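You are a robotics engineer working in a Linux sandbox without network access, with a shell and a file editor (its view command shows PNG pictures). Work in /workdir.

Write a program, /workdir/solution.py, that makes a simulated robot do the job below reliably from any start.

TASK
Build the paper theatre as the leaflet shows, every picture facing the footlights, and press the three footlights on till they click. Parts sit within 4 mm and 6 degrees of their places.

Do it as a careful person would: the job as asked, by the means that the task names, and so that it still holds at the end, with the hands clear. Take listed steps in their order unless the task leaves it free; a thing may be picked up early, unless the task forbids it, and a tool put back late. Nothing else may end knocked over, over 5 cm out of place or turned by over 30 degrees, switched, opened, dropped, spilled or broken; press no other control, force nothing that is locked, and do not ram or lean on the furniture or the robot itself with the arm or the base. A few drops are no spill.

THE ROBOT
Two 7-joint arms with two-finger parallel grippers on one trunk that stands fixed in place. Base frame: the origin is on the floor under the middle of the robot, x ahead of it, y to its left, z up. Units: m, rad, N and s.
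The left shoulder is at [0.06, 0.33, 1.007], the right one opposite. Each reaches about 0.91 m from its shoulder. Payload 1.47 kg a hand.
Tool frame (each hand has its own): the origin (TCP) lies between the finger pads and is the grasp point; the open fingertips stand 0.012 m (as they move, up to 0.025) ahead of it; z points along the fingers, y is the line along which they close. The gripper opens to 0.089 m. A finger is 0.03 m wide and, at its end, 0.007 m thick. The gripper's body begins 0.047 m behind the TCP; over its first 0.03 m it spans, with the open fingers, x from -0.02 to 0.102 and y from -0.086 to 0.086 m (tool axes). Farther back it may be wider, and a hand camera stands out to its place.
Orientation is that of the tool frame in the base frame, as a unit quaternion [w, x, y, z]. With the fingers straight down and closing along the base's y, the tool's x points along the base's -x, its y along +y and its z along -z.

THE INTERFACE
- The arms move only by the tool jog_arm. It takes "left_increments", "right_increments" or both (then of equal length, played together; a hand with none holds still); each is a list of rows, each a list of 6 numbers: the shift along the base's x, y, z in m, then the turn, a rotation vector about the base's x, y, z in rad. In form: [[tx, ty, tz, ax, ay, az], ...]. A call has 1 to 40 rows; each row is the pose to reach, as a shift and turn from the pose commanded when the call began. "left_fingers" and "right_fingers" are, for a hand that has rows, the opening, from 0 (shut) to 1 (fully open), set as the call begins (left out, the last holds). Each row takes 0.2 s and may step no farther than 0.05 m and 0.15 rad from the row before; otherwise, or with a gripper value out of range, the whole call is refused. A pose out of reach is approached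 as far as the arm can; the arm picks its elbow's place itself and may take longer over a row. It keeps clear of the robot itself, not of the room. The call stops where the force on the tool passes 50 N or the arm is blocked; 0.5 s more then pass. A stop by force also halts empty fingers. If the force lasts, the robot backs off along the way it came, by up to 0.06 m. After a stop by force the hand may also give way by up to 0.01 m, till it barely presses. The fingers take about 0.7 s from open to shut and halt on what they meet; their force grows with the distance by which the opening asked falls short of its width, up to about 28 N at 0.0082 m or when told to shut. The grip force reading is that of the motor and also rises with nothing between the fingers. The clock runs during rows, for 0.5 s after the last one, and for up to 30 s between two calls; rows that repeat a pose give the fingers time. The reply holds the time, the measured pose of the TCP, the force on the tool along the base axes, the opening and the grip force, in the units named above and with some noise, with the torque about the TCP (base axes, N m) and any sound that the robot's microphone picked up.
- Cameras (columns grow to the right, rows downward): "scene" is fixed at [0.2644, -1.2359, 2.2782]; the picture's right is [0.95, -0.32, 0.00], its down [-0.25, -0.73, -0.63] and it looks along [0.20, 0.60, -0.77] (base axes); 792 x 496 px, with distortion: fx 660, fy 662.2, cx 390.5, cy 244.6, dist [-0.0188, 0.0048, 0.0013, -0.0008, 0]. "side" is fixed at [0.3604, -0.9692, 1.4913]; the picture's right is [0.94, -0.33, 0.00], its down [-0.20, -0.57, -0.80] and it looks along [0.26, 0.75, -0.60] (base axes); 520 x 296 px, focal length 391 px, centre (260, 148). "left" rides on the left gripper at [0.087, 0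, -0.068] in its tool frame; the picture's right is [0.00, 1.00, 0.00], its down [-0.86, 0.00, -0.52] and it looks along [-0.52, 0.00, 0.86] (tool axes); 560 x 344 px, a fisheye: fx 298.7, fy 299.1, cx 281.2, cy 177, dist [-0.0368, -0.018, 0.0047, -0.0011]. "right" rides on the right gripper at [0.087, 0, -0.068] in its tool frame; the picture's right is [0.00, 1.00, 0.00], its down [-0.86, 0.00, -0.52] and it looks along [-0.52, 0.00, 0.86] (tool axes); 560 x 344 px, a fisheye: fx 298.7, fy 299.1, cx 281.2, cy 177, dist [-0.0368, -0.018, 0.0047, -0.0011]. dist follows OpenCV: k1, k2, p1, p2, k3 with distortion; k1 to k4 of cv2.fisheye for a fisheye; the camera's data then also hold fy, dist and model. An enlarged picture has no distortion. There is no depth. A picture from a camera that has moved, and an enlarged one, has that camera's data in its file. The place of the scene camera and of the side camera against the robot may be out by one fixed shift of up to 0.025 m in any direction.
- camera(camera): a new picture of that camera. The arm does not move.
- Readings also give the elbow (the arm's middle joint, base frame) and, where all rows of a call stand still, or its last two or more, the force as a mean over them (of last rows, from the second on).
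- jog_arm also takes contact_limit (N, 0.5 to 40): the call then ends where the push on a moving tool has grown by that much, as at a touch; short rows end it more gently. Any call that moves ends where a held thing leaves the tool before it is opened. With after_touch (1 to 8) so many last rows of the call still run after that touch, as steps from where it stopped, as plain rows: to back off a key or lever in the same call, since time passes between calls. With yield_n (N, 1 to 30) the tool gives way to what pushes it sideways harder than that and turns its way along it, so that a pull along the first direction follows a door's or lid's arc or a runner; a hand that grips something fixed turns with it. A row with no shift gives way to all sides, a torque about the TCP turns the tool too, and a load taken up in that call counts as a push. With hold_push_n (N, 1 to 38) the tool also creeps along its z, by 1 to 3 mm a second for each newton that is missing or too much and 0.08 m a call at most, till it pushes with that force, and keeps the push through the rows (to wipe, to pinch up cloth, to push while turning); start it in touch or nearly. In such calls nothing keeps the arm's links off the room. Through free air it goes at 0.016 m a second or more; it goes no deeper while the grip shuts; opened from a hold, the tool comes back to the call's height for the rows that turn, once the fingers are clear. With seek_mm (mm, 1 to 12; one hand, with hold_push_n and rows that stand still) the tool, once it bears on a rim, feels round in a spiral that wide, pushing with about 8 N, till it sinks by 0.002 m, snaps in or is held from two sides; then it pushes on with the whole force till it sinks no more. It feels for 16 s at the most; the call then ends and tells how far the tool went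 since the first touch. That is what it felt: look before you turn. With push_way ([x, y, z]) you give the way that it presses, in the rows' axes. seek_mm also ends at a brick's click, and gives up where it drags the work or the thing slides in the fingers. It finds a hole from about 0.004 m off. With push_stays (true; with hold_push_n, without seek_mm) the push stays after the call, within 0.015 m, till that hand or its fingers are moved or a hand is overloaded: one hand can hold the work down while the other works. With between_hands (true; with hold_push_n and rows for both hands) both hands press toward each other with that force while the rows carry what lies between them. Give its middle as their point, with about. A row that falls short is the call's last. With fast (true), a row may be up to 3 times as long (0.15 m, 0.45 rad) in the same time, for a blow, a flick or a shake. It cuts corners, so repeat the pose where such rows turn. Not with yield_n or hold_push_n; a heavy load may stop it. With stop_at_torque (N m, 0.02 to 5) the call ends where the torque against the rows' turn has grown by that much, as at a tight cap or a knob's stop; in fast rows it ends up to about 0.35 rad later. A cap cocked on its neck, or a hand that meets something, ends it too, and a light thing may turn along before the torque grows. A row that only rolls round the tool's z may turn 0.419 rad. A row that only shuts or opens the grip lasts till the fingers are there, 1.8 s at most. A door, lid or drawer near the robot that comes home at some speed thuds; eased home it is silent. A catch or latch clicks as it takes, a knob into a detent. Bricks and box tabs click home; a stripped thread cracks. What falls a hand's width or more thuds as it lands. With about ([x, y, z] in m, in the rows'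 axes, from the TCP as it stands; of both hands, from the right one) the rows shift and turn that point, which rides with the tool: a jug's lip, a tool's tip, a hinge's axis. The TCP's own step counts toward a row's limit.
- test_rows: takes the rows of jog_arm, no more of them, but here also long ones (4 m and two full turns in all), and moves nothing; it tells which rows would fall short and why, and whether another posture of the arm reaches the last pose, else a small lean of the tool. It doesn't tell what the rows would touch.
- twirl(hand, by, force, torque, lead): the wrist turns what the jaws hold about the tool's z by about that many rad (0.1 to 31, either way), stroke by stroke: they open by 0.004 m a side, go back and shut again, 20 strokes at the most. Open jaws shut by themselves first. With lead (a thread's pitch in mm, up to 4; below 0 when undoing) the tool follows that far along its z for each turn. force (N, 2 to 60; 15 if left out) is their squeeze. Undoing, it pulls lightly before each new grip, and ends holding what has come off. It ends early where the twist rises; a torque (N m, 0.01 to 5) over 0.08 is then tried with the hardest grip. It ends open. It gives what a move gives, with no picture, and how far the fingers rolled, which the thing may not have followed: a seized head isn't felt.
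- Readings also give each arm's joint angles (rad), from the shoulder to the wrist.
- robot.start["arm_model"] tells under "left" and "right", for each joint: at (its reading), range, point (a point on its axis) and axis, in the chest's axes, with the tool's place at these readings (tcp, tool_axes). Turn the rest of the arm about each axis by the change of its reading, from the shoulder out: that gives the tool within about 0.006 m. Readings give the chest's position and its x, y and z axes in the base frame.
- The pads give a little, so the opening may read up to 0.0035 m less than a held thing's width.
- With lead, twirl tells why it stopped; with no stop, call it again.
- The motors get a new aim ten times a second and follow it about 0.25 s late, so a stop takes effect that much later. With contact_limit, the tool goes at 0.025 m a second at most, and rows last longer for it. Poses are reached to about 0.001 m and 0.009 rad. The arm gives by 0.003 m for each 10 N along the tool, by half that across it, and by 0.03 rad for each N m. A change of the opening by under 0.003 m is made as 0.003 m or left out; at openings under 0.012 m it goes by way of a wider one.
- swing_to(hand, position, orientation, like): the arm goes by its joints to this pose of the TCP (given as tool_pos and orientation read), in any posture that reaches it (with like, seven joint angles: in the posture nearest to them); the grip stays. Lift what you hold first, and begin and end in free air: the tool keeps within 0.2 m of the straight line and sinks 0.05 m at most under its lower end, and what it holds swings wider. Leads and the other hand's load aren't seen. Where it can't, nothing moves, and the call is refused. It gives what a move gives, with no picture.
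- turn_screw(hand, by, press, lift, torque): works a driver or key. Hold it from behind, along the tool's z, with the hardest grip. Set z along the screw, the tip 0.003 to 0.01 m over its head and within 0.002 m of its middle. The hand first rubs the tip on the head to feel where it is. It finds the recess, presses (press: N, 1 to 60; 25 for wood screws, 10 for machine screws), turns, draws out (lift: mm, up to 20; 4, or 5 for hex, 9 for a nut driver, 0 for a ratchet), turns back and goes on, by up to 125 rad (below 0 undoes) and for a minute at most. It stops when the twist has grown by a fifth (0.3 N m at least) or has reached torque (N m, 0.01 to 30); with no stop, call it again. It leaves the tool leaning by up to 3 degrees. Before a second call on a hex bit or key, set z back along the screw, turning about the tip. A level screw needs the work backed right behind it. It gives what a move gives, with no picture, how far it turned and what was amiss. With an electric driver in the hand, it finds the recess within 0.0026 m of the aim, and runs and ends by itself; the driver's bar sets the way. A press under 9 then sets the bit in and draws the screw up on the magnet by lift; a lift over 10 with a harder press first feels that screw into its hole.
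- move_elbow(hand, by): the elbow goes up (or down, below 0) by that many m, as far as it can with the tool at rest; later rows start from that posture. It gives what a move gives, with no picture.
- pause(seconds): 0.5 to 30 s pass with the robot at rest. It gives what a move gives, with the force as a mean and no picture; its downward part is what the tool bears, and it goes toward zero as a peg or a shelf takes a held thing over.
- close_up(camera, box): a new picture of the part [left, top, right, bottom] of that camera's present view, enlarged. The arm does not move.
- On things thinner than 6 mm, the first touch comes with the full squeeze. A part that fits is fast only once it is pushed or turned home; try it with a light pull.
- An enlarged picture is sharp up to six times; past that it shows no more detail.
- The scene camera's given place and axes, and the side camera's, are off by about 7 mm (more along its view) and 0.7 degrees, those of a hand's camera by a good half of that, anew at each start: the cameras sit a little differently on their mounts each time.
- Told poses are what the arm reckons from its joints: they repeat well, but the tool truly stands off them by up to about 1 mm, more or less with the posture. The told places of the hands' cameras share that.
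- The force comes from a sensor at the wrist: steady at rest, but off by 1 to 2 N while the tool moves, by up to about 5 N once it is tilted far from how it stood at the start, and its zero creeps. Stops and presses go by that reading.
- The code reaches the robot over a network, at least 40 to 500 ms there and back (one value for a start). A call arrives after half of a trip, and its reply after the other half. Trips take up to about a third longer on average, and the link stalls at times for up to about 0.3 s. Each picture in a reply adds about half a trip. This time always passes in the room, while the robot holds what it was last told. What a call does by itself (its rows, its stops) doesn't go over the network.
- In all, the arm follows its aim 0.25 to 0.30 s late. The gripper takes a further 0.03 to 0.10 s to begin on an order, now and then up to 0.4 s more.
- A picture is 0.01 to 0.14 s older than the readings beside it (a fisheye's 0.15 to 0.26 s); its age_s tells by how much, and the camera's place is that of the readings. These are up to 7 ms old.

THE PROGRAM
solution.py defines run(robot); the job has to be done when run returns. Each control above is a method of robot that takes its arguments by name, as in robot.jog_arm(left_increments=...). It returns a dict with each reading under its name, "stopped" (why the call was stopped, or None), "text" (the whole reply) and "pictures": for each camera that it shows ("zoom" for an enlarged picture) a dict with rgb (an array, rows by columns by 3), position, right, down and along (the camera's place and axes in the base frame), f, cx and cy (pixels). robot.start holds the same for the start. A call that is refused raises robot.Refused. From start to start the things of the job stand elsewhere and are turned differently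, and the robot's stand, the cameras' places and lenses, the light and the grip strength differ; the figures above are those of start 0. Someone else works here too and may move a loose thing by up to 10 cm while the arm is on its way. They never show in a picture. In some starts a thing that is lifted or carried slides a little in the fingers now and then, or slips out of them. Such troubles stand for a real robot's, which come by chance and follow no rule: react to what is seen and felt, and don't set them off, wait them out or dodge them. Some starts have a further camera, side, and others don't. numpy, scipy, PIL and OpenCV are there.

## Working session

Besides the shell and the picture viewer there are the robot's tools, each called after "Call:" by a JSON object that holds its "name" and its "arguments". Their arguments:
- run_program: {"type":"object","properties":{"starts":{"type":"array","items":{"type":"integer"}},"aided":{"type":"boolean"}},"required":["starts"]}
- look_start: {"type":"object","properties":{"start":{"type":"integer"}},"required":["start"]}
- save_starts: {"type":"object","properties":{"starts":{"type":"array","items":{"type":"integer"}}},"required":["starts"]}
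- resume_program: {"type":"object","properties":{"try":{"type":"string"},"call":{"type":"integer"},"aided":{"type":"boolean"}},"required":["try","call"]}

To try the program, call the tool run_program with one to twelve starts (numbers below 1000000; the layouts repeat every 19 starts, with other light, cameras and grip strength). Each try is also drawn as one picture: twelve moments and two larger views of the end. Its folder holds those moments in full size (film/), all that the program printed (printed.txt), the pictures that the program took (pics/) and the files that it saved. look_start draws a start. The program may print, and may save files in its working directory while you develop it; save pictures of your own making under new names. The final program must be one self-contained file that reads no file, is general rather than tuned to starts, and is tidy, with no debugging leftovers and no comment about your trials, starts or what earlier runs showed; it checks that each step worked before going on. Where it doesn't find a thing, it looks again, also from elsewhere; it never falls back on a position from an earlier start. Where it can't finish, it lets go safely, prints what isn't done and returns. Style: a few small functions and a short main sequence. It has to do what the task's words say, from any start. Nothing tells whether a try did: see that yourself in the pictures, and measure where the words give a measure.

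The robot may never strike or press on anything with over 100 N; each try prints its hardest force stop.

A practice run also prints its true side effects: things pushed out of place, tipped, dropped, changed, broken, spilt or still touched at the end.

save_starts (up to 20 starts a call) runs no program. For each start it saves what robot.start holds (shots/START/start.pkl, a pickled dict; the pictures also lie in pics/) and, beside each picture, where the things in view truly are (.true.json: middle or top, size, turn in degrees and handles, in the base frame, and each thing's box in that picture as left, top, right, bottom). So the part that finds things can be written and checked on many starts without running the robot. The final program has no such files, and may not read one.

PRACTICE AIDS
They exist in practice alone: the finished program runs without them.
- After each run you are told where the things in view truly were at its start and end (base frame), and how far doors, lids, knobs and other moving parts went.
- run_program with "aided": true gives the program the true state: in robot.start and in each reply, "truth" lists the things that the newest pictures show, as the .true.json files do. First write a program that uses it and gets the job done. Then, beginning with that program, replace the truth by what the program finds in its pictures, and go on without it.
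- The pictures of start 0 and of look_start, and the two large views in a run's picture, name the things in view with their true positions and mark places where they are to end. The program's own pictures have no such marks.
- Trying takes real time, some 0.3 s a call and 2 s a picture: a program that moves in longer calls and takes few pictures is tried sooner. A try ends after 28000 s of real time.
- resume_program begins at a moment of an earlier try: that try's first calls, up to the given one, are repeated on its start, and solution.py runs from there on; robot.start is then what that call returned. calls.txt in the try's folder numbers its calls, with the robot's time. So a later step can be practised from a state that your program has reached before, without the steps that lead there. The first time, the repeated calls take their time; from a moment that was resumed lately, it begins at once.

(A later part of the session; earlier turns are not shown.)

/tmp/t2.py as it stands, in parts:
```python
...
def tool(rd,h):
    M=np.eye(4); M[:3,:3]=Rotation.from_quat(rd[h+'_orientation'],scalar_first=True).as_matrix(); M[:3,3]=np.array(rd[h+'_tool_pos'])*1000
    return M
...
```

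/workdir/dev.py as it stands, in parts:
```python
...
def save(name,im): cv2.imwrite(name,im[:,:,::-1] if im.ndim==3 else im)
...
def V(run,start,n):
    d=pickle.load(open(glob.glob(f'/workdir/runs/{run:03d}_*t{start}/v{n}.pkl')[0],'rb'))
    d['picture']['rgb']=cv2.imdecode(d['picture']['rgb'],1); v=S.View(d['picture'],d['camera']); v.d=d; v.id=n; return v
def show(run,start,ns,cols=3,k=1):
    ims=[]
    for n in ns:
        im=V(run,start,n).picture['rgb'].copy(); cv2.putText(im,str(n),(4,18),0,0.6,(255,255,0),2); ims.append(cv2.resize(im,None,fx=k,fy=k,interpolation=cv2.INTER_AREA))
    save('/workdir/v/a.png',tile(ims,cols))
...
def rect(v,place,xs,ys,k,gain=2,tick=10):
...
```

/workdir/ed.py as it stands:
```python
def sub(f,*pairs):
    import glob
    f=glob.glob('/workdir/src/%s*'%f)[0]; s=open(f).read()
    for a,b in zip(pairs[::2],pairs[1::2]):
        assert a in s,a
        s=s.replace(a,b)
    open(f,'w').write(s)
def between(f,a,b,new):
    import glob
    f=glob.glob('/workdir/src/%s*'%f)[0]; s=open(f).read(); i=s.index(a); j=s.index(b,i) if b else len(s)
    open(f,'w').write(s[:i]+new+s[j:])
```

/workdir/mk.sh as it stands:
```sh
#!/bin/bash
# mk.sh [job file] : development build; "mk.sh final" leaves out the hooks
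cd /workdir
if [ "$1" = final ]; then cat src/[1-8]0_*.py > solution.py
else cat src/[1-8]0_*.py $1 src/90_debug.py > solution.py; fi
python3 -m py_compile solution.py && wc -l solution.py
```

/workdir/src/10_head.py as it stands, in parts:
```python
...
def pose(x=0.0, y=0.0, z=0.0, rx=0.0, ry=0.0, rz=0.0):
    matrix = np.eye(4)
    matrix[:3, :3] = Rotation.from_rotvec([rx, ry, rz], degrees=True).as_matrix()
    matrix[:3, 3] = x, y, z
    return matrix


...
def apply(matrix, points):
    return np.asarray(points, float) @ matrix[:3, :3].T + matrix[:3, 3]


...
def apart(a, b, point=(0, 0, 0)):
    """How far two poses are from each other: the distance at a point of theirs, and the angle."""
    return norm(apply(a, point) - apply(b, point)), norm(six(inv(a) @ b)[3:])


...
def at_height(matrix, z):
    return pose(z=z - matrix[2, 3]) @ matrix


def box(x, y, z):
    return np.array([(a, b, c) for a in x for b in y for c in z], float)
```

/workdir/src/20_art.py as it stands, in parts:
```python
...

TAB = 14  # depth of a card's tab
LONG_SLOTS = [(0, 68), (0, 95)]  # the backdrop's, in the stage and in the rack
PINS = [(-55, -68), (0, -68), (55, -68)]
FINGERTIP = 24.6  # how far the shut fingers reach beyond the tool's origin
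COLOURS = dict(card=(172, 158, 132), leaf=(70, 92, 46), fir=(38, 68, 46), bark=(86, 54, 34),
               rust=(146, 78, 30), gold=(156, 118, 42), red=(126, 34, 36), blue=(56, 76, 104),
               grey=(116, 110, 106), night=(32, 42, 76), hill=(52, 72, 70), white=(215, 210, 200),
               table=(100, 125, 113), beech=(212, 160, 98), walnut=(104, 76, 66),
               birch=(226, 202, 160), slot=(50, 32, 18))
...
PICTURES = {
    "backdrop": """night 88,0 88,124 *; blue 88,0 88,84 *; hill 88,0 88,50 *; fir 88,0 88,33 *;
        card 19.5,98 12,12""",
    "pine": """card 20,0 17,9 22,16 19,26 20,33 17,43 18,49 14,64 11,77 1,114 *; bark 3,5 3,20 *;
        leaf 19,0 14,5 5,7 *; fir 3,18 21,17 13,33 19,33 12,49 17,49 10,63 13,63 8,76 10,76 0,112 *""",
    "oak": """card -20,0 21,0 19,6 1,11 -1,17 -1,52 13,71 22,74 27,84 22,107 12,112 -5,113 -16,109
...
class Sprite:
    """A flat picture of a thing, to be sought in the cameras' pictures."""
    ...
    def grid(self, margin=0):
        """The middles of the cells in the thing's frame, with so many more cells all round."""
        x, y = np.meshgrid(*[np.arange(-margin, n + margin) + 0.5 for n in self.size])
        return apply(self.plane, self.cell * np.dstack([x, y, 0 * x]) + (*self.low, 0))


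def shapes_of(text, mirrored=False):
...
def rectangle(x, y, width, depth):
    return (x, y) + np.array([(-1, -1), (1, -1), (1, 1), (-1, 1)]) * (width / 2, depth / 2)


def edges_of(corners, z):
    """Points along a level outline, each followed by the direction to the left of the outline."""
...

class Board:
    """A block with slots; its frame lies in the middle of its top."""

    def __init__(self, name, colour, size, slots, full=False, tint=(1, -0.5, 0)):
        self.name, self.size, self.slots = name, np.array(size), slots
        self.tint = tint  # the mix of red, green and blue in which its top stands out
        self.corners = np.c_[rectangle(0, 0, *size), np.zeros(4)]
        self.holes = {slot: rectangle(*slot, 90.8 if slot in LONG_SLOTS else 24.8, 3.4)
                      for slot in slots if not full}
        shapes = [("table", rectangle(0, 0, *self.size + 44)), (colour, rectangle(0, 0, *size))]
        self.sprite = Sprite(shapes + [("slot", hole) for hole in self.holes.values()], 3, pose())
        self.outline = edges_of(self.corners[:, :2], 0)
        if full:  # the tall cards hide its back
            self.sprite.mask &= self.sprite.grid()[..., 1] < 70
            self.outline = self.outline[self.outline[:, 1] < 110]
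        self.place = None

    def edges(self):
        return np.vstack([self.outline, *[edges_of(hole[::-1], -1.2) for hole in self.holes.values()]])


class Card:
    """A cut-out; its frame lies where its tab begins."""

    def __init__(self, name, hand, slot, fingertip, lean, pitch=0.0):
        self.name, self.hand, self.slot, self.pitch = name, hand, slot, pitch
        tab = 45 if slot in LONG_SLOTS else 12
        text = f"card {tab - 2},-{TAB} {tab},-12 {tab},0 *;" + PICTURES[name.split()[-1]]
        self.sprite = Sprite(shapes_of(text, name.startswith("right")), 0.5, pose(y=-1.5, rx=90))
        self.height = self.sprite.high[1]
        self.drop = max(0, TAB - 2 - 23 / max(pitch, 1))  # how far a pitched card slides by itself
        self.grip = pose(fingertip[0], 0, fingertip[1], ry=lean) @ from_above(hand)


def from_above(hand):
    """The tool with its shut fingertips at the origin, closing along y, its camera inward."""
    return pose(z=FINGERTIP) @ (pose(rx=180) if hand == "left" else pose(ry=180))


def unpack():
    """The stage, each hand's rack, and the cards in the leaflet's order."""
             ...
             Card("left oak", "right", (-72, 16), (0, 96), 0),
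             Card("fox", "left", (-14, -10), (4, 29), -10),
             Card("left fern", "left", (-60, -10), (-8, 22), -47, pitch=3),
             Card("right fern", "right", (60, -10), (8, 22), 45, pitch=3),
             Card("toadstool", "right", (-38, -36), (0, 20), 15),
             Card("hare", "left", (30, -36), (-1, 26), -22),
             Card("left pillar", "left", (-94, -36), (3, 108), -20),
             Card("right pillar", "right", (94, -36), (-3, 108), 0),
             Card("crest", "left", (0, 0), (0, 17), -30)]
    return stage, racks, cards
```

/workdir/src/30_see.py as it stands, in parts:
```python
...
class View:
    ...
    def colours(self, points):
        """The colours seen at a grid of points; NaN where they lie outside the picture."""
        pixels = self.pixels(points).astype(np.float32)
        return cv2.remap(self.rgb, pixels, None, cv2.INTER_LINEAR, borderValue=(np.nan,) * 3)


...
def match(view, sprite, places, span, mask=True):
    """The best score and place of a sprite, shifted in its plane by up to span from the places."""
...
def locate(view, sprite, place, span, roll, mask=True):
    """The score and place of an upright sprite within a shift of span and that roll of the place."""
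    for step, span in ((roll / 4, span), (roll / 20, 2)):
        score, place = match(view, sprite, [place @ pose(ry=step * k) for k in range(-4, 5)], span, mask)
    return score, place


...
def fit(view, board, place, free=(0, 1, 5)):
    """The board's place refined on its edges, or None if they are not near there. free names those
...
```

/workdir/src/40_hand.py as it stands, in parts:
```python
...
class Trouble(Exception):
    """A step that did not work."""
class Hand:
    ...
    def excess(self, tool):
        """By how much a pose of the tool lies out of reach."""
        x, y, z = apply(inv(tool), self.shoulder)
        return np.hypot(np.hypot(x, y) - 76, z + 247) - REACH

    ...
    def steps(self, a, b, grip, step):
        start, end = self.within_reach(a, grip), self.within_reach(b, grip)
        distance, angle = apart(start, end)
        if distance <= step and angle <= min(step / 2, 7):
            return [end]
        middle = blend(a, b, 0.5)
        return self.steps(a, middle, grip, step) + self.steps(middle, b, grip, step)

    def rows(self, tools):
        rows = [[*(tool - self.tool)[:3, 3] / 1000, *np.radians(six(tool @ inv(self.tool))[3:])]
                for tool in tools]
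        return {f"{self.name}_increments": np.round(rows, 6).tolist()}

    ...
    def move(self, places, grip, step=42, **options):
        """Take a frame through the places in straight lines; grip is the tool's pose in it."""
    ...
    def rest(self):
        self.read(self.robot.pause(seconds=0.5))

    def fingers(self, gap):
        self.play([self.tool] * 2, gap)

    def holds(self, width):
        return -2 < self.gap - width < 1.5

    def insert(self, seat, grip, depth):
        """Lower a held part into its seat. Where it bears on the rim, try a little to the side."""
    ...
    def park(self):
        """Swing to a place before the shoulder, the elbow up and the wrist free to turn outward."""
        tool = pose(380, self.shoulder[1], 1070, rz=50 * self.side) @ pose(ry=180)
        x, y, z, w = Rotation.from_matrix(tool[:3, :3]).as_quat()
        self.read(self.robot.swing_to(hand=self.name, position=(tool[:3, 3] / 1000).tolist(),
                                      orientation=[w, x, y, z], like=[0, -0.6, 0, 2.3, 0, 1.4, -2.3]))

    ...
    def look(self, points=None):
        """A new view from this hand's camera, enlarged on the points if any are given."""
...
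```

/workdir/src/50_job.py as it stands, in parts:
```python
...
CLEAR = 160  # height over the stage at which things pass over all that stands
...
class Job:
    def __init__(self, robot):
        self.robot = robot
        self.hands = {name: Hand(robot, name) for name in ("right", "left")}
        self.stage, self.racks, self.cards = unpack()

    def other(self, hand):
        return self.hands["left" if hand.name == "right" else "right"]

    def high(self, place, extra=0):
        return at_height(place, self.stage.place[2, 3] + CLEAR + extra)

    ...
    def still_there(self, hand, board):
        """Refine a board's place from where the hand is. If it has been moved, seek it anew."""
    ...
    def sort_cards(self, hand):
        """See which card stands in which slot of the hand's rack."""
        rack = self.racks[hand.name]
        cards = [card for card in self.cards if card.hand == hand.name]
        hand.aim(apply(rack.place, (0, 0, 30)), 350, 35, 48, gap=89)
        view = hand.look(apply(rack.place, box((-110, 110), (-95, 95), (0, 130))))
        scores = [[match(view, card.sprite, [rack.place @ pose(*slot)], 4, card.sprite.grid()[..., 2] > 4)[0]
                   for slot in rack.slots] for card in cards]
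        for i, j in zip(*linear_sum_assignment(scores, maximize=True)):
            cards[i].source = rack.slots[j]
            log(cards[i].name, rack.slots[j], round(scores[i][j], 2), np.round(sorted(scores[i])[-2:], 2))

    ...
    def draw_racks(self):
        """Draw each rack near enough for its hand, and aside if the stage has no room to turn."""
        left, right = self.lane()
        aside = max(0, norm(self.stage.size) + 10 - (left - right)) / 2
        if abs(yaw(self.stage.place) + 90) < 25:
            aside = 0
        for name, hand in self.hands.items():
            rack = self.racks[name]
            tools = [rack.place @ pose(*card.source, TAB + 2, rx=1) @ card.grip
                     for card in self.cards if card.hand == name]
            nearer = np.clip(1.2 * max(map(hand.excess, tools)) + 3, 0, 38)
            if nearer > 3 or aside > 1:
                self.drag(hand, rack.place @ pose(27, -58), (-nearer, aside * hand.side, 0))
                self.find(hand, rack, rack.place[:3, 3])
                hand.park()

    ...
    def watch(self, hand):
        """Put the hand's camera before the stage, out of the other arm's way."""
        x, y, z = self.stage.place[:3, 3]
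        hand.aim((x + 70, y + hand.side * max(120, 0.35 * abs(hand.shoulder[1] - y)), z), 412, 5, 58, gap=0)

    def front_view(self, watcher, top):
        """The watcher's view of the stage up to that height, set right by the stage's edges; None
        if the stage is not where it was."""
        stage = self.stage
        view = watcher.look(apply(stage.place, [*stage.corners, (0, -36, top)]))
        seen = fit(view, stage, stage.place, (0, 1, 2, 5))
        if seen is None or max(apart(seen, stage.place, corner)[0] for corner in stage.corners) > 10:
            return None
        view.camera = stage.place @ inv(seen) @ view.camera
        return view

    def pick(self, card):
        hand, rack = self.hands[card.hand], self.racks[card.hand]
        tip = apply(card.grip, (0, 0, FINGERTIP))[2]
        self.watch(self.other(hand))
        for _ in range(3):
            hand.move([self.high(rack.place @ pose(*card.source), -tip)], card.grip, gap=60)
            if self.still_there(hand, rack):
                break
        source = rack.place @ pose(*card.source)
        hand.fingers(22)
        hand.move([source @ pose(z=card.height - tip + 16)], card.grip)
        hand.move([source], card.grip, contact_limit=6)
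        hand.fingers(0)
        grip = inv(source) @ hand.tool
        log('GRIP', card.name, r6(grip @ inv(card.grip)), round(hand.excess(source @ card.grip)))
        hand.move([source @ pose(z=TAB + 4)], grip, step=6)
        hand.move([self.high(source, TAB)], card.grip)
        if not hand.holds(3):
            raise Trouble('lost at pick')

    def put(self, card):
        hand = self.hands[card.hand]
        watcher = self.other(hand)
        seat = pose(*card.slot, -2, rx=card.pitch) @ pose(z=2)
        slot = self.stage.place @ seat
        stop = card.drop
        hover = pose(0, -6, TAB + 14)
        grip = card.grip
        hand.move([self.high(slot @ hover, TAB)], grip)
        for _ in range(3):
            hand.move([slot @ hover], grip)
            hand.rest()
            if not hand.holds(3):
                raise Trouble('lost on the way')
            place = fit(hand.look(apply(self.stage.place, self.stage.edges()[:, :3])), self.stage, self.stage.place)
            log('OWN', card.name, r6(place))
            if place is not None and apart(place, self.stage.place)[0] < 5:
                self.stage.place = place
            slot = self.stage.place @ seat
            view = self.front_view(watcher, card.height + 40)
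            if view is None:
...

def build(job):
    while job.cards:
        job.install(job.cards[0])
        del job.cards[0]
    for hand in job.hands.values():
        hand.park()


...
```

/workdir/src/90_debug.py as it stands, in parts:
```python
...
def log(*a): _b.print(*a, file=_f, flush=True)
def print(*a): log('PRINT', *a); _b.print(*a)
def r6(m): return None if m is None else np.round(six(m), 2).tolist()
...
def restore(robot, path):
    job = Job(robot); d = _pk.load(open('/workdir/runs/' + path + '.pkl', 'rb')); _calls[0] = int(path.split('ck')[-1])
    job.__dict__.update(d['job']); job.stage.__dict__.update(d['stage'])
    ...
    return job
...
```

```bash
cd /workdir && python3 - <<'E'
from ed import *
between('20','class Board:','def from_above','''class Board:
    """A block with slots; its frame lies in the middle of its top."""

    def __init__(self, name, colour, size, slots, full=False, tint=(1, -0.5, 0), ground="table"):
        self.name, self.size, self.slots = name, np.array(size), slots
        self.tint = tint  # the mix of red, green and blue in which its top stands out
        self.corners = np.c_[rectangle(0, 0, *size), np.zeros(4)]
        self.holes = {slot: rectangle(*slot, 90.8 if slot in LONG_SLOTS else 24.8, 3.4)
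                      for slot in slots if not full}
        shapes = [(ground, rectangle(0, 0, *self.size + 44)), (colour, rectangle(0, 0, *size))]
        self.sprite = Sprite(shapes + [("slot", hole) for hole in self.holes.values()], 3, pose())
        self.outline = edges_of(self.corners[:, :2], 0)
        if full:  # the tall cards hide its back
            self.sprite.mask &= self.sprite.grid()[..., 1] < 70
            self.outline = self.outline[self.outline[:, 1] < 110]
        self.place = None

    def edges(self):
        return np.vstack([self.outline, *[edges_of(hole[::-1], -1.2) for hole in self.holes.values()]])


class Card:
    """A cut-out; its frame lies where its tab begins."""
    width, depth = 3, 14  # its thickness, and how far it goes in

    def __init__(self, name, hand, slot, fingertip, lean, pitch=0.0):
        self.name, self.hand, self.slot = name, hand, slot
        self.sprite = Sprite(self.shapes(), 0.5, pose(y=-self.width / 2, rx=90))
        self.height, self.tip = self.sprite.high[1], fingertip[1]
        self.grip = pose(fingertip[0], 0, self.tip, ry=lean) @ from_above(hand)
        self.tilt = pose(z=-2, rx=pitch) @ pose(z=2)  # how it is held as it goes in
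        self.drop = max(0, 12 - 23 / max(pitch, 1))  # how far a pitched card slides by itself

    def shapes(self):
        tab = 45 if self.slot in LONG_SLOTS else 12
        text = f"card {tab - 2},-14 {tab},-12 {tab},0 *;" + PICTURES[self.name.split()[-1]]
        return shapes_of(text, self.name.startswith("right"))


class Beam(Card):
    """The beam is carried like a card; its frame lies in its underside."""
    width, depth = 16, 9

    def shapes(self):
        x = np.linspace(-113, 113, 161)
        swags = np.c_[x, 15.3 - 9.9 * np.abs(np.sin(np.pi * x / 22.6))]
        dots = "".join(f"; card {22.6 * k + 11.3},13.5 1.5,1.5" for k in range(-5, 5))
        bands = "red 114,0 114,20 *; gold 113,1.4 113,2.9 *; gold 113,17.1 113,18.6 *"
        return shapes_of(bands + dots) + [("gold", np.vstack([swags + (0, 0.6), swags[::-1] - (0, 0.6)]))]


''')
sub('20','TAB = 14  # depth of a card\'s tab\n','',
'''             Card("crest", "left", (0, 0), (0, 17), -30)]
    return stage, racks, cards''','''             Beam("beam", "right", (0, -36, 123), (0, 5), 0),
             Card("crest", "left", (0, -36, 143), (0, 17), -30)]
    beam = Board("beam", "red", (228, 16), [(0, 0)], tint=(1, -1.3, 0), ground="birch")
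    return stage, racks, beam, cards''')
sub('50','self.stage, self.racks, self.cards = unpack()','self.stage, self.racks, self.beam, self.cards = unpack()',
'if card.hand == hand.name]','if card.hand == hand.name and type(card) is Card]',
'''pose(*card.source, TAB + 2, rx=1) @ card.grip
                     for card in self.cards if card.hand == name]''','''pose(*card.source, card.depth + 2, rx=1) @ card.grip
                     for card in self.cards if card.hand == name and type(card) is Card]''',
'''        return at_height(place, self.stage.place[2, 3] + CLEAR + extra)''','''        return at_height(place, self.stage.place[2, 3] + self.clear + extra)''',
'''        self.hands = {name''','''        self.clear = CLEAR
        self.hands = {name''',
'[*stage.corners, (0, -36, top)]','[*stage.corners, (-110, -36, top), (110, -36, top)]')
between('50','    def pick(self','def build','''    def pick(self, card):
        hand, holder = self.hands[card.hand], self.racks[card.hand]
        if card.name == "beam":
            self.beam.place, card.source = holder.place @ pose(0, 35, 20), (0, 0, -20)
            holder = self.beam
        self.watch(self.other(hand))
        for _ in range(3):
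            hand.move([self.high(holder.place @ pose(*card.source), -card.tip)], card.grip, gap=60)
            if self.still_there(hand, holder):
                break
        source = holder.place @ pose(*card.source)
        hand.fingers(card.width + 19)
        hand.move([source @ pose(z=card.height - card.tip + 16)], card.grip)
        hand.move([source], card.grip, contact_limit=6)
        hand.fingers(0)
        grip = inv(source) @ hand.tool
        log('GRIP', card.name, r6(grip @ inv(card.grip)), round(hand.excess(source @ card.grip)))
        hand.move([source @ pose(z=card.depth + 4)], grip, step=6)
        hand.move([self.high(source, card.depth)], card.grip)
        if not hand.holds(card.width):
            raise Trouble('lost at pick')

    def put(self, card):
        hand, stage = self.hands[card.hand], self.stage
        watcher = self.other(hand)
        seat = pose(*card.slot) @ card.tilt
        hover = seat @ pose(0, -6, card.depth + 14)
        top = hover[2, 3] + card.height + 12
        grip = card.grip
        hand.move([self.high(stage.place @ hover, card.depth)], grip)
        for _ in range(3):
            hand.move([stage.place @ hover], grip)
            hand.rest()
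            if not hand.holds(card.width):
                raise Trouble('lost on the way')
            own = hand.look(apply(stage.place, stage.edges()[:, :3]))
            place = fit(own, stage, stage.place)
            log('OWN', card.name, r6(place))
            if place is not None and apart(place, stage.place)[0] < 5:
                stage.place = place
            if card.name == 'crest':
                b = fit(hand.look(apply(stage.place @ seat, self.beam.corners)), self.beam, stage.place @ seat)
            view = self.front_view(watcher, top)
            if view is None:
                raise Trouble('stage moved')
            local = apply(inv(grip), card.sprite.grid())
            mask = (np.abs(local[..., 0]) > 22) | (local[..., 2] > FINGERTIP + 6)
            score, seen = locate(view, card.sprite, hand.tool @ inv(grip), 11, 12, mask)
            log('HELD', card.name, round(score, 2), r6(card.grip @ inv(hand.tool) @ seen))
            if score > 0.45:
                grip = inv(seen) @ hand.tool
            if hand.insert(stage.place @ seat @ pose(z=card.drop), grip, card.depth - card.drop):
                break
        hand.fingers(card.width + 6)
        if card.drop > 9:
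            tip = stage.place @ pose(*card.slot) @ pose(8, 3, 61, rx=15)
            hand.move([tip], from_above(hand.name), step=3)
            hand.move([tip @ pose(z=30)], from_above(hand.name))
        place = hand.tool @ inv(grip)
        hand.move([place @ pose(z=card.height - card.tip + 14)], grip, step=12)
        self.clear = max(CLEAR, seat[2, 3] + card.height + 17)
        aside = stage.place @ pose(-170 * hand.side, 0)
        hand.move([self.high(place @ pose(y=-6), -card.tip), self.high(aside, -card.tip)], grip)
        upright = stage.place @ pose(*card.slot)
        view = self.front_view(watcher, top)
        if view is None:
            raise Trouble('stage moved')
        score, seen = locate(view, card.sprite, upright, 16, 8, card.sprite.grid()[..., 2] > 2)
        log('SEATED', card.name, round(score, 2), r6(inv(upright) @ seen))
        stage.holes.pop(card.slot, None)

    def install(self, card):
        self.pick(card)
        self.put(card)


''')
E
cat > e.py <<'E'
FROM=14
def run(robot):
    job=restore(robot,'018_start14/ck357')
    job.cards.insert(0,unpack()[3][-2])
    for c in job.cards: job.install(c)
    hand,left=job.hands['right'],job.hands['left']
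    left.park()
    seat=job.stage.place@pose(0,-36,143)
    hand.move([job.high(seat,20)],from_above('right'),gap=60)
    fit(hand.look(apply(job.stage.place,job.stage.corners)),job.stage,job.stage.place)
    fit(hand.look(apply(seat,job.beam.corners)),job.beam,seat)
    rack=job.racks['right']
    g=pose(ry=45)@from_above('right')
    p=rack.place@pose(-55,-87.5)
    hand.move([job.high(p,20)],from_above('right'))
    hand.move([p@pose(z=60)],g)
    hand.look(apply(p,box((-30,30),(-30,30),(0,20))))
    hand.look()
    log('CALLS',_calls[0])
    for x,y in ((438,-255),(470,-255),(438,-160),(470,-160),(438,-90),(483,0)):
        for psi in (-30,0,25):
            tools=[]; pl=[hand.tool@inv(g),pose(x,y,830,rz=-180+psi),pose(x,y,780,rz=-180+psi)]
            for a,b in zip(pl,pl[1:]): tools+=hand.steps(a,b,g,42)
            r=robot.test_rows(**hand.rows(tools))
            log('TEST',x,y,psi,len(tools),r['text'][:330].replace('\n',' | '))
E
./mk.sh e.py
```

```text
876 solution.py
```

Call:
{"name": "resume_program", "arguments": {"try": "018_start14", "call": 357, "aided": true}}

```text
start 14: the program ran to its end; ended at 773 s after 68 calls; force stops 0; side effects: none; picture: runs/020_start14/film.png
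truly, at the start (base frame, m): theatre stage middle [0.619, -0.091, 0.758], turned -97.0 degrees; night sky backdrop middle [0.718, 0.185, 0.814], turned -90.0 degrees; pine cut-out middle [0.66, 0.26, 0.81], turned -90.0 degrees; pine cut-out middle [0.733, -0.457, 0.81], turned -91.0 degrees; cottage cut-out middle [0.61, -0.305, 0.782], turned -91.0 degrees; left oak cut-out middle [0.736, -0.389, 0.809], turned -91.0 degrees; right oak cut-out middle [0.658, 0.113, 0.809], turned -90.0 degrees; deer cut-out middle [0.595, 0.186, 0.785], turned -90.0 degrees; fern cut-out middle [0.595, 0.26, 0.77], turned -90.0 degrees; fern cut-out middle [0.608, -0.445, 0.77], turned -91.0 degrees; fox cut-out middle [0.595, 0.11, 0.774], turned -90.0 degrees; toadstool cut-out middle [0.609, -0.375, 0.769], turned -91.0 degrees; hare cut-out middle [0.54, 0.26, 0.773], turned -90.0 degrees; left curtain pillar middle [0.658, 0.183, 0.819], turned -90.0 degrees; right curtain pillar middle [0.738, -0.304, 0.819], turned -91.0 degrees; star crest middle [0.54, 0.155, 0.768], turned -90.0 degrees
truly, at the end (base frame, m): theatre stage middle [0.551, -0.094, 0.758], turned -90.0 degrees; night sky backdrop middle [0.619, -0.094, 0.825], turned -90.0 degrees; pine cut-out middle [0.593, -0.035, 0.821], turned -90.0 degrees; pine cut-out middle [0.593, -0.154, 0.821], turned -90.0 degrees; cottage cut-out middle [0.593, -0.089, 0.793], turned -90.0 degrees; left oak cut-out middle [0.568, -0.025, 0.82], turned -90.0 degrees; right oak cut-out middle [0.567, -0.164, 0.82], turned -90.0 degrees; deer cut-out middle [0.567, -0.12, 0.796], turned -90.0 degrees; fern cut-out middle [0.541, -0.034, 0.781], turned -90.0 degrees; fern cut-out middle [0.541, -0.154, 0.781], turned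 -90.0 degrees; fox cut-out middle [0.541, -0.08, 0.785], turned -90.0 degrees; toadstool cut-out middle [0.515, -0.055, 0.78], turned -90.0 degrees; hare cut-out middle [0.515, -0.124, 0.784], turned -90.0 degrees; left curtain pillar middle [0.515, -0.008, 0.83], turned -91.0 degrees; right curtain pillar middle [0.514, -0.18, 0.83], turned -91.0 degrees; star crest middle [0.513, -0.094, 0.923], turned -91.0 degrees
```

```bash
cd /workdir && grep -v "pick\| put n" runs/020_start14/log.txt | cut -c1-260
```

```text
===== beam 357
   fit v1 beam from [673.37, -375.44, 779.69, -0.0, -0.0, -90.91] moved [0.43, 0.11, 0.0, 0.0, 0.0, 0.0]
GRIP beam [0.01, -0.44, -0.09, 0.08, 0.24, -0.22] -100
  #370 view 2 r put (560, 560)
   fit v2 stage from [550.28, -94.07, 770.51, -0.0, -0.0, -90.25] moved [0.59, -0.15, 0.0, 0.0, 0.0, -0.01]
OWN beam [550.13, -94.66, 770.51, -0.0, -0.0, -90.26]
  #371 view 3 l front_view/put (560, 560)
   fit v3 stage from [550.13, -94.66, 770.51, -0.0, -0.0, -90.26] moved [-0.86, 0.16, 0.02, 0.0, 0.0, -0.08]
HELD beam 0.58 [1.0, -0.0, -1.0, -0.0, 0.0, 0.0]
  #372 t708.4 r insert/put n3 at [514.0, -93.7, 937.3] e [-0.1, -0.2, 0.2, -0.2, 0.0, 0.1] F [0.8, 0.3, -0.3] gap 15.8 28.2 q7 -1.3 
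  #373 t710.2 r insert/put n5 at [514.2, -93.3, 924.6] e [0.1, 0.2, 0.5, 0.2, -0.3, -0.4] F [0.7, 0.1, 2.2] gap 15.8 27.8 q7 -1.3 
IN [-0.28, 0.23, 0.49, 0.32, 0.16, -0.39]
  #374 t711.6 r fingers/put n2 at [514.1, -93.4, 923.4] e [-0.1, -0.1, -1.2, 0.0, -0.0, -0.0] F [1.1, 0.5, 0.4] gap 22.1 0.0 q7 -1.3 
  #377 view 4 l front_view/put (560, 560)
   fit v4 stage from [550.13, -94.66, 770.51, -0.0, -0.0, -90.26] moved [-0.9, 0.17, 0.04, 0.0, 0.0, -0.07]
SEATED beam 0.66 [-0.5, -0.0, 1.0, 0.0, 0.0, 0.0]
===== crest 377
   fit v5 dark rack from [624.53, 185.07, 760.01, -0.0, -0.0, -90.05] moved [0.17, -0.64, 0.0, 0.0, 0.0, -0.01]
GRIP crest [0.65, 0.09, 0.04, 0.1, -0.25, -0.0] -235
  #390 view 6 l put (560, 560)
   fit v6 stage from [550.13, -94.66, 770.51, -0.0, -0.0, -90.26] moved [-0.13, 0.77, 0.0, 0.0, 0.0, -0.05]
OWN crest [550.9, -94.53, 770.51, -0.0, -0.0, -90.31]
  #391 view 7 l put (560, 560)
   fit v7 beam from [514.9, -94.33, 913.51, -0.0, -0.0, -90.31] moved [-0.53, 0.35, 0.0, 0.0, 0.0, -0.38]
  #392 view 8 r front_view/put (560, 560)
   fit v8 stage from [550.9, -94.53, 770.51, -0.0, -0.0, -90.31] moved [0.26, -0.69, -0.06, 0.0, 0.0, 0.05]
HELD crest 0.83 [-0.5, -0.0, -0.5, 0.0, 0.6, -0.0]
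  #393 t744.7 l insert/put n3 at [515.1, -82.2, 970.5] e [0.1, -0.1, 0.3, 0.4, -0.0, 0.3] F [1.4, 0.0, -0.8] gap 2.6 25.5 q7 -1.2 
  #394 t747.0 l insert/put n9 at [515.7, -82.4, 962.7] e [0.7, -0.3, 10.5, -0.2, -0.5, -0.1] F [1.3, -0.1, -1.4] gap 2.6 24.8 q7 -1.3 stopped in row 8 (
IN [0.38, 1.07, 10.55, 0.54, -0.16, -0.13]
  #395 t748.8 l insert/put n5 at [513.6, -81.9, 953.3] e [-1.4, 0.2, 1.1, 0.2, 0.5, -0.1] F [1.7, -0.5, 0.0] gap 2.6 25.0 q7 -1.3 
IN [-0.33, -1.71, 1.08, -0.46, 0.17, -0.15]
  #396 t749.9 l fingers/put n2 at [513.6, -81.9, 953.3] e [0.0, 0.0, 0.0, 0.0, -0.0, -0.0] F [1.7, -0.2, -0.6] gap 7.9 0.1 q7 -1.3 
  #399 view 9 r front_view/put (560, 560)
   fit v9 stage from [550.9, -94.53, 770.51, -0.0, -0.0, -90.31] moved [0.28, -0.68, -0.05, 0.0, 0.0, 0.05]
SEATED crest 0.8 [-1.0, 0.0, 0.5, -0.0, 0.4, -0.0]
  #401 t761.5 r  n17 at [514.8, -93.8, 1006.2] e [-0.1, 0.5, 0.1, -0.2, 0.2, -0.0] F [0.6, 0.7, 0.4] gap 60.1 0.0 q7 -1.2 
  #402 view 10 r  (560, 560)
   fit v10 stage from [550.9, -94.53, 770.51, -0.0, -0.0, -90.31] moved [-0.09, -0.68, 0.0, 0.0, 0.0, 0.06]
  #403 view 11 r  (560, 560)
   fit v11 beam from [514.9, -94.33, 913.51, -0.0, -0.0, -90.31] moved [1.69, -2.25, 0.0, 0.0, 0.0, -0.23]
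  #404 t764.8 r  n9 at [552.2, -319.0, 1006.1] e [0.4, -0.5, -0.0, -0.0, -0.2, 0.1] F [0.6, 0.2, 0.3] gap 60.1 0.0 q7 -1.6 
  #405 t767.4 r  n9 at [551.8, -335.9, 837.2] e [0.3, -0.0, 0.1, 0.2, 0.1, -0.1] F [0.8, 0.3, 0.3] gap 60.1 0.1 q7 -2.5 
  #406 view 12 r  (560, 560)
  #407 view 13 r  (344, 560)
CALLS 407
TEST 438 -255 -30 34 every row is in reach
TEST 438 -255 0 18 every row is in reach
TEST 438 -255 25 18 every row is in reach
TEST 470 -255 -30 34 every row is in reach
TEST 470 -255 0 18 every row is in reach
TEST 470 -255 25 18 every row is in reach
TEST 438 -160 -30 34 every row is in reach
TEST 438 -160 0 18 every row is in reach
TEST 438 -160 25 18 every row is in reach
TEST 470 -160 -30 34 every row is in reach
TEST 470 -160 0 18 every row is in reach
TEST 470 -160 25 18 every row is in reach
TEST 438 -90 -30 34 every row is in reach
TEST 438 -90 0 18 every row is in reach
TEST 438 -90 25 18 every row is in reach
TEST 483 0 -30 34 every row is in reach
TEST 483 0 0 18 every row is in reach
TEST 483 0 25 18 every row is in reach
real 169 cpu 3
```

```bash
cd /workdir && python3 -c "
from dev import *
show(20,14,[7,9,10,11,12,13],3,0.85)"
```

```text
(no output)
```

View /workdir/v/a.png

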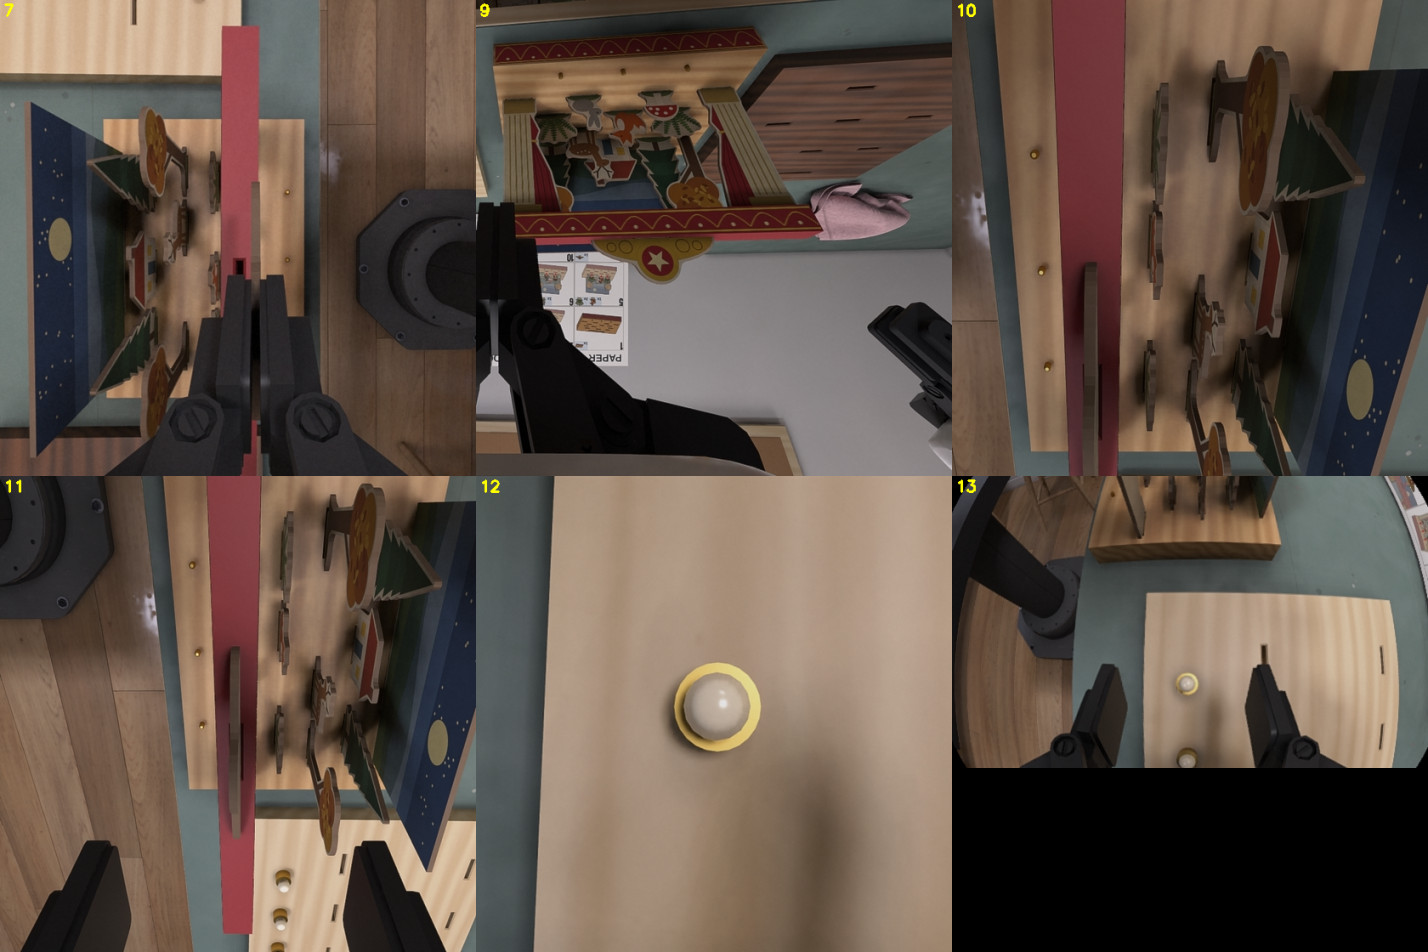

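```bash
cd /workdir && python3 - <<'E'
import re,glob,numpy as np
rows=[]
for f in glob.glob('runs/01[6-8]_*/log.txt'):
    for h in 'lr':
        seq=[]
        for l in open(f):
            m=re.match(r'\s+#\d+ t[\d.]+ (\w) (\S*) n(\d+) at (\[.*?\]) e (\[.*?\])',l)
            if not m or m[1]!=h: continue
            e=np.array(eval(m[5]))
            if m[2].startswith('fingers'):
                if np.abs(e[:3]).max()>0.3: seq.append(None)
                continue
            seq.append(None if 'stopped' in l or np.abs(e[:3]).max()>3 or 'drag' in l else (e,m[2],int(m[3])))
        rows.append(seq)
for lag in (0,1,2,3):
    P=[(s[i][0],s[i+lag][0]) for s in rows for i in range(len(s)-lag) if all(x is not None for x in s[i:i+lag+1])]
    a,b=np.array(P).transpose(1,0,2); print(lag,len(a),np.round((a*b).mean(0),3))
import collections
d=collections.defaultdict(list)
for s in rows:
    for x in s:
        if x: d[x[1],min(x[2],6)].append(x[0])
for k,v in d.items():
    if len(v)>25: print(k,len(v),np.round(np.mean(v,0),2),np.round(np.std(v,0),2))
E
```

```text
0 1154 [0.17  0.183 0.216 0.027 0.028 0.029]
1 1027 [-0.078 -0.081 -0.076 -0.005 -0.005 -0.006]
2 911 [ 0.006  0.004 -0.009 -0.003 -0.002 -0.005]
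3 817 [-0.    -0.008 -0.016 -0.    -0.001 -0.001]
('aim/calibrate', 6) 56 [ 0.05 -0.05  0.04  0.01  0.02  0.02] [0.42 0.42 0.43 0.17 0.15 0.19]
('pick', 6) 72 [ 0.    0.01 -0.12  0.02  0.05 -0.  ] [0.45 0.39 0.5  0.19 0.18 0.23]
('pick', 2) 113 [-0.01 -0.04 -0.02  0.   -0.02 -0.02] [0.38 0.45 0.59 0.18 0.19 0.18]
('pick', 5) 193 [-0.03  0.04  0.04 -0.    0.01 -0.02] [0.4  0.42 0.41 0.12 0.16 0.14]
('put', 6) 153 [-0.08 -0.02 -0.24 -0.01 -0.04  0.04] [0.37 0.45 0.4  0.18 0.18 0.19]
('put', 5) 147 [ 0.03  0.04 -0.07 -0.    0.02 -0.01] [0.41 0.45 0.41 0.12 0.12 0.12]
('aim/watch/pick', 6) 58 [-0.01  0.03 -0.08  0.02  0.02 -0.  ] [0.42 0.4  0.39 0.21 0.17 0.21]
('insert/put', 6) 43 [ 0.08 -0.01  0.24  0.    0.04 -0.02] [0.25 0.35 0.48 0.18 0.13 0.15]
('insert/put', 3) 56 [ 0.05 -0.07 -0.02  0.02 -0.04  0.04] [0.4  0.34 0.49 0.19 0.15 0.16]
```

```bash
cd /workdir && python3 - <<'E'
from dev import *
from sol import *
v=V(20,14,12); p=pose(638.38,-374.88,759.69,rz=-90.91)@pose(-55,-87.5,9)
print(apply(inv(p),v.camera[:3,3]))
save('v/a.png',rect(v,p,(-12,12),(-12,12),24,1,2))
for r in (0,3,6.5,10): print(r,np.round(v.colours(apply(p,[[(r,0,0),(-r,0,0),(0,r,0),(0,-r,0)]]))).tolist())
E
cat > e.py <<'E'
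FROM=14
COLOURS['brass']=(215,180,90); COLOURS['bulb']=(195,185,170)
def run(robot):
    job=restore(robot,'020_start14/ck377'); _calls[0]=407
    hand,left=job.hands['right'],job.hands['left']
    rack,stage=job.racks['right'],job.stage
    g=pose(z=6,rz=-90)@pose(ry=52)@pose(-10.5,0,-4)@from_above('right')
    p=rack.place@pose(-55,-87.5)
    spr=Sprite(shapes_of('birch 0,0 11,11; brass 0,0 7.5,7.5; bulb 0,0 5.6,5.6'),0.2,pose(z=9))
    hand.move([p@pose(z=45)],g,gap=34)
    hand.rest()
    s,p=match(hand.look(apply(p,box((-30,30),(-30,30),(0,20)))),spr,[p],15)
    hand.move([p@pose(z=8)],g)
    hand.move([p@pose(z=-6)],g,step=1,contact_limit=3)
    log('TOUCH',r6(inv(p)@hand.tool@inv(g)))
    hand.move([p@pose(z=(inv(p)@hand.tool@inv(g))[2,3]+2)],g)
    s,p=match(hand.look(apply(p,box((-30,30),(-30,30),(0,20)))),spr,[p],15)
    hand.fingers(0)
    g=inv(p)@hand.tool
    hand.move([p@pose(z=25)],g,step=6)
    hand.look(apply(p,box((-30,30),(-30,30),(0,40))))
    seat=stage.place@pose(-55,-68)
    hand.move([at_height(stage.place@pose(160,-75),785),seat@pose(18,-3,14)],g)
    hand.rest()
    hand.look(apply(seat,box((-20,40),(-30,30),(0,30))))
    fit(hand.look(apply(stage.place,stage.corners)),stage,stage.place)
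    fit(hand.look(),stage,stage.place)
    log('CALLS',_calls[0],r6(g))
    hand.move([seat@pose(z=10)],g)
    hand.move([seat@pose(z=-1)],g,step=1,contact_limit=3)
    log('IN',r6(inv(seat)@hand.tool@inv(g)))
    hand.look(apply(seat,box((-30,30),(-30,30),(0,30))))
    for lim in (5,5,5,8):
        hand.move([seat@pose(z=-8)],g,step=1,contact_limit=lim)
        log('IN',r6(inv(seat)@hand.tool@inv(g)),[k for k in hand.reply])
    hand.look(apply(seat,box((-30,30),(-30,30),(0,30))))
    hand.fingers(23)
    hand.move([seat@pose(0,-5,30)],g)
    hand.look(apply(seat,box((-30,30),(-30,30),(0,30))))
E
./mk.sh e.py
```

```text
[  2.72818686   2.896312   175.29824477]
0 [[[225.0, 222.0, 219.0], [225.0, 222.0, 219.0], [225.0, 222.0, 219.0], [225.0, 222.0, 219.0]]]
3 [[[186.0, 170.0, 155.0], [193.0, 177.0, 159.0], [198.0, 181.0, 163.0], [183.0, 167.0, 153.0]]]
6.5 [[[195.0, 161.0, 90.0], [226.0, 205.0, 128.0], [225.0, 212.0, 136.0], [90.0, 72.0, 44.0]]]
10 [[[143.0, 123.0, 102.0], [164.0, 140.0, 119.0], [158.0, 138.0, 119.0], [145.0, 125.0, 106.0]]]
890 solution.py
```

Call:
{"name": "resume_program", "arguments": {"try": "020_start14", "call": 407, "aided": true}}

```text
start 14: the program ran to its end; ended at 805 s after 26 calls; force stops 0; side effects: theatre light on the floor; picture: runs/021_start14/film.png
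truly, at the start (base frame, m): theatre stage middle [0.619, -0.091, 0.758], turned -97.0 degrees; night sky backdrop middle [0.718, 0.185, 0.814], turned -90.0 degrees; pine cut-out middle [0.66, 0.26, 0.81], turned -90.0 degrees; pine cut-out middle [0.733, -0.457, 0.81], turned -91.0 degrees; cottage cut-out middle [0.61, -0.305, 0.782], turned -91.0 degrees; left oak cut-out middle [0.736, -0.389, 0.809], turned -91.0 degrees; right oak cut-out middle [0.658, 0.113, 0.809], turned -90.0 degrees; deer cut-out middle [0.595, 0.186, 0.785], turned -90.0 degrees; fern cut-out middle [0.595, 0.26, 0.77], turned -90.0 degrees; fern cut-out middle [0.608, -0.445, 0.77], turned -91.0 degrees; fox cut-out middle [0.595, 0.11, 0.774], turned -90.0 degrees; toadstool cut-out middle [0.609, -0.375, 0.769], turned -91.0 degrees; hare cut-out middle [0.54, 0.26, 0.773], turned -90.0 degrees; left curtain pillar middle [0.658, 0.183, 0.819], turned -90.0 degrees; right curtain pillar middle [0.738, -0.304, 0.819], turned -91.0 degrees; star crest middle [0.54, 0.155, 0.768], turned -90.0 degrees
truly, at the end (base frame, m): theatre stage middle [0.551, -0.094, 0.758], turned -90.0 degrees; night sky backdrop middle [0.619, -0.094, 0.825], turned -90.0 degrees; pine cut-out middle [0.593, -0.035, 0.821], turned -90.0 degrees; pine cut-out middle [0.593, -0.154, 0.821], turned -90.0 degrees; cottage cut-out middle [0.593, -0.089, 0.793], turned -90.0 degrees; left oak cut-out middle [0.568, -0.025, 0.82], turned -90.0 degrees; right oak cut-out middle [0.567, -0.164, 0.82], turned -90.0 degrees; deer cut-out middle [0.567, -0.12, 0.796], turned -90.0 degrees; fern cut-out middle [0.541, -0.034, 0.781], turned -90.0 degrees; fern cut-out middle [0.541, -0.154, 0.781], turned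 -90.0 degrees; fox cut-out middle [0.541, -0.08, 0.785], turned -90.0 degrees; toadstool cut-out middle [0.515, -0.056, 0.78], turned -90.0 degrees; hare cut-out middle [0.515, -0.124, 0.784], turned -90.0 degrees; left curtain pillar middle [0.515, -0.008, 0.83], turned -91.0 degrees; right curtain pillar middle [0.514, -0.18, 0.83], turned -91.0 degrees; star crest middle [0.513, -0.094, 0.923], turned -90.0 degrees
```

```bash
cd /workdir && cut -c1-330 runs/021_start14/log.txt | sed "s/\['clock.*right_elbow'//"; python3 -c "
from dev import *
show(21,14,range(1,10),3,0.75)"
```

```text
  #408 t772.4 r  n17 at [541.8, -317.6, 831.5] e [-0.2, 0.7, -0.1, 0.0, 0.2, 0.0] F [0.9, 0.5, 0.1] gap 34.0 0.0 q7 -2.9 
  #410 view 1 r  (560, 560)
   match v1  0.23 [550.96, -318.88, 759.69, -0.0, -0.0, -90.91] off [0.4, -0.8, 0.0, 0.0, 0.0, 0.0]
  #411 t775.2 r  n2 at [540.9, -318.9, 793.7] e [-0.3, -0.2, -0.9, 0.1, 0.2, 0.2] F [0.5, 0.7, 0.1] gap 34.0 0.0 q7 -2.6 
  #412 t778.7 r  n17 at [541.5, -318.8, 785.7] e [0.3, -0.1, 5.1, 0.0, 0.2, 0.0] F [0.9, 0.5, 0.8] gap 34.0 0.1 q7 -2.5 stopped in row 14 
TOUCH [0.04, 0.24, -0.97, -0.15, 0.04, 0.04]
  #413 t779.9 r  n2 at [541.5, -318.9, 787.5] e [0.3, -0.2, -0.2, -0.4, -0.1, -0.4] F [1.1, 0.4, 0.2] gap 34.0 0.1 q7 -2.5 
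  #414 view 2 r  (560, 560)
   match v2  0.18 [550.76, -318.88, 759.69, -0.0, -0.0, -90.91] off [0.0, -0.2, 0.0, 0.0, 0.0, 0.0]
  #415 t781.9 r fingers n2 at [541.5, -318.8, 787.5] e [0.0, 0.1, 0.0, 0.0, -0.0, 0.0] F [0.8, 0.4, 0.5] gap 14.9 27.6 q7 -2.5 
  #416 t784.5 r  n9 at [541.1, -318.8, 812.7] e [-0.4, 0.0, 0.2, 0.0, -0.0, -0.0] F [0.8, 0.5, 0.1] gap 14.9 28.2 q7 -2.4 
  #417 view 3 r  (560, 560)
  #418 t788.5 r  n14 at [470.0, -57.5, 812.4] e [-0.0, -0.1, 0.1, 0.2, -0.2, 0.3] F [0.8, 0.4, -0.1] gap 14.9 28.2 q7 -1.5 
  #420 view 4 r  (560, 560)
  #421 view 5 r  (560, 560)
   fit v5 stage from [550.13, -94.66, 770.51, -0.0, -0.0, -90.26] moved [-0.83, 0.08, 0.0, 0.0, 0.0, 0.06]
  #422 view 6 r  (344, 560)
   fit v6 stage from [550.13, -94.66, 770.51, -0.0, -0.0, -90.26] moved [-0.71, 0.21, 0.0, 0.0, 0.0, 0.0]
CALLS 422 [0.07, -9.26, 27.81, -96.46, -96.06, -47.54]
  #423 t792.0 r  n2 at [472.5, -39.3, 807.2] e [-0.6, 0.1, -1.1, 0.2, -0.2, -0.2] F [0.9, 0.4, 0.4] gap 14.9 27.9 q7 -1.5 
  #424 t794.0 r  n17 at [473.1, -38.4, 806.0] e [-0.0, 1.0, 8.7, 0.0, 0.2, -0.1] F [0.8, 1.0, 0.3] gap 14.9 28.1 q7 -1.2 stopped in row 6 (
IN [-0.96, -0.1, 7.66, -0.15, 0.0, -0.14]
  #425 view 7 r  (560, 560)
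  #426 t796.3 r  n17 at [472.9, -38.5, 804.2] e [-0.2, 0.9, 13.9, 0.1, 0.2, -0.2] F [0.5, 1.7, 1.4] gap 14.9 28.0 q7 -1.2 stopped in row 6 (
IN [-0.86, -0.3, 5.86, -0.15, 0.06, -0.24] ['stopped', 'text', 'clock', 'left_tool_pos', 'left_orientation', 'left_wrist_force', 'left_torque', 'left_grip_width', 'left_gripper_force', 'left_joint angles', 'left_elbow', 'right_tool_pos', 'right_orientation', 'right_wrist_force', 'right_torque', 'right_grip_width', 'right_gripper
  #427 t798.0 r  n17 at [472.8, -38.4, 804.1] e [-0.3, 1.0, 13.8, 0.1, 0.2, -0.2] F [0.9, 1.1, 1.4] gap 14.9 27.4 q7 -1.2 stopped in row 5 (
IN [-0.96, -0.4, 5.76, -0.15, 0.06, -0.24] ['stopped', 'text', 'clock', 'left_tool_pos', 'left_orientation', 'left_wrist_force', 'left_torque', 'left_grip_width', 'left_gripper_force', 'left_joint angles', 'left_elbow', 'right_tool_pos', 'right_orientation', 'right_wrist_force', 'right_torque', 'right_grip_width', 'right_gripper
  #428 t799.7 r  n17 at [472.8, -38.4, 804.1] e [-0.3, 1.0, 13.8, 0.1, 0.2, -0.2] F [1.1, 1.0, 1.6] gap 14.9 28.1 q7 -1.2 stopped in row 5 (
IN [-0.96, -0.4, 5.76, -0.15, 0.06, -0.24] ['stopped', 'text', 'clock', 'left_tool_pos', 'left_orientation', 'left_wrist_force', 'left_torque', 'left_grip_width', 'left_gripper_force', 'left_joint angles', 'left_elbow', 'right_tool_pos', 'right_orientation', 'right_wrist_force', 'right_torque', 'right_grip_width', 'right_gripper
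  #429 t801.9 r  n17 at [473.0, -38.6, 803.4] e [-0.1, 0.8, 13.1, 0.3, -0.2, 0.4] F [0.8, 0.9, 2.3] gap 14.9 27.7 q7 -1.2 stopped in row 7 (
IN [-0.96, -0.03, 5.11, 0.2, 0.27, 0.37] ['stopped', 'text', 'clock', 'left_tool_pos', 'left_orientation', 'left_wrist_force', 'left_torque', 'left_grip_width', 'left_gripper_force', 'left_joint angles', 'left_elbow', 'right_tool_pos', 'right_orientation', 'right_wrist_force', 'right_torque', 'right_grip_width', 'right_gripper_f
  #430 view 8 r  (560, 560)
  #431 t803.6 r fingers n2 at [473.8, -39.3, 802.8] e [0.8, -0.7, -0.6, 0.0, 0.0, -0.0] F [0.6, 0.5, 0.2] gap 23.1 0.0 q7 -1.2 
  #432 t804.8 r  n2 at [468.0, -39.3, 828.5] e [-0.1, 0.1, 0.2, -0.4, 0.2, -0.1] F [0.8, 0.8, 0.3] gap 23.1 0.0 q7 -1.2 
     TEXT heard: thud, thud
  #433 view 9 r  (560, 560)
real 75 cpu 1
```

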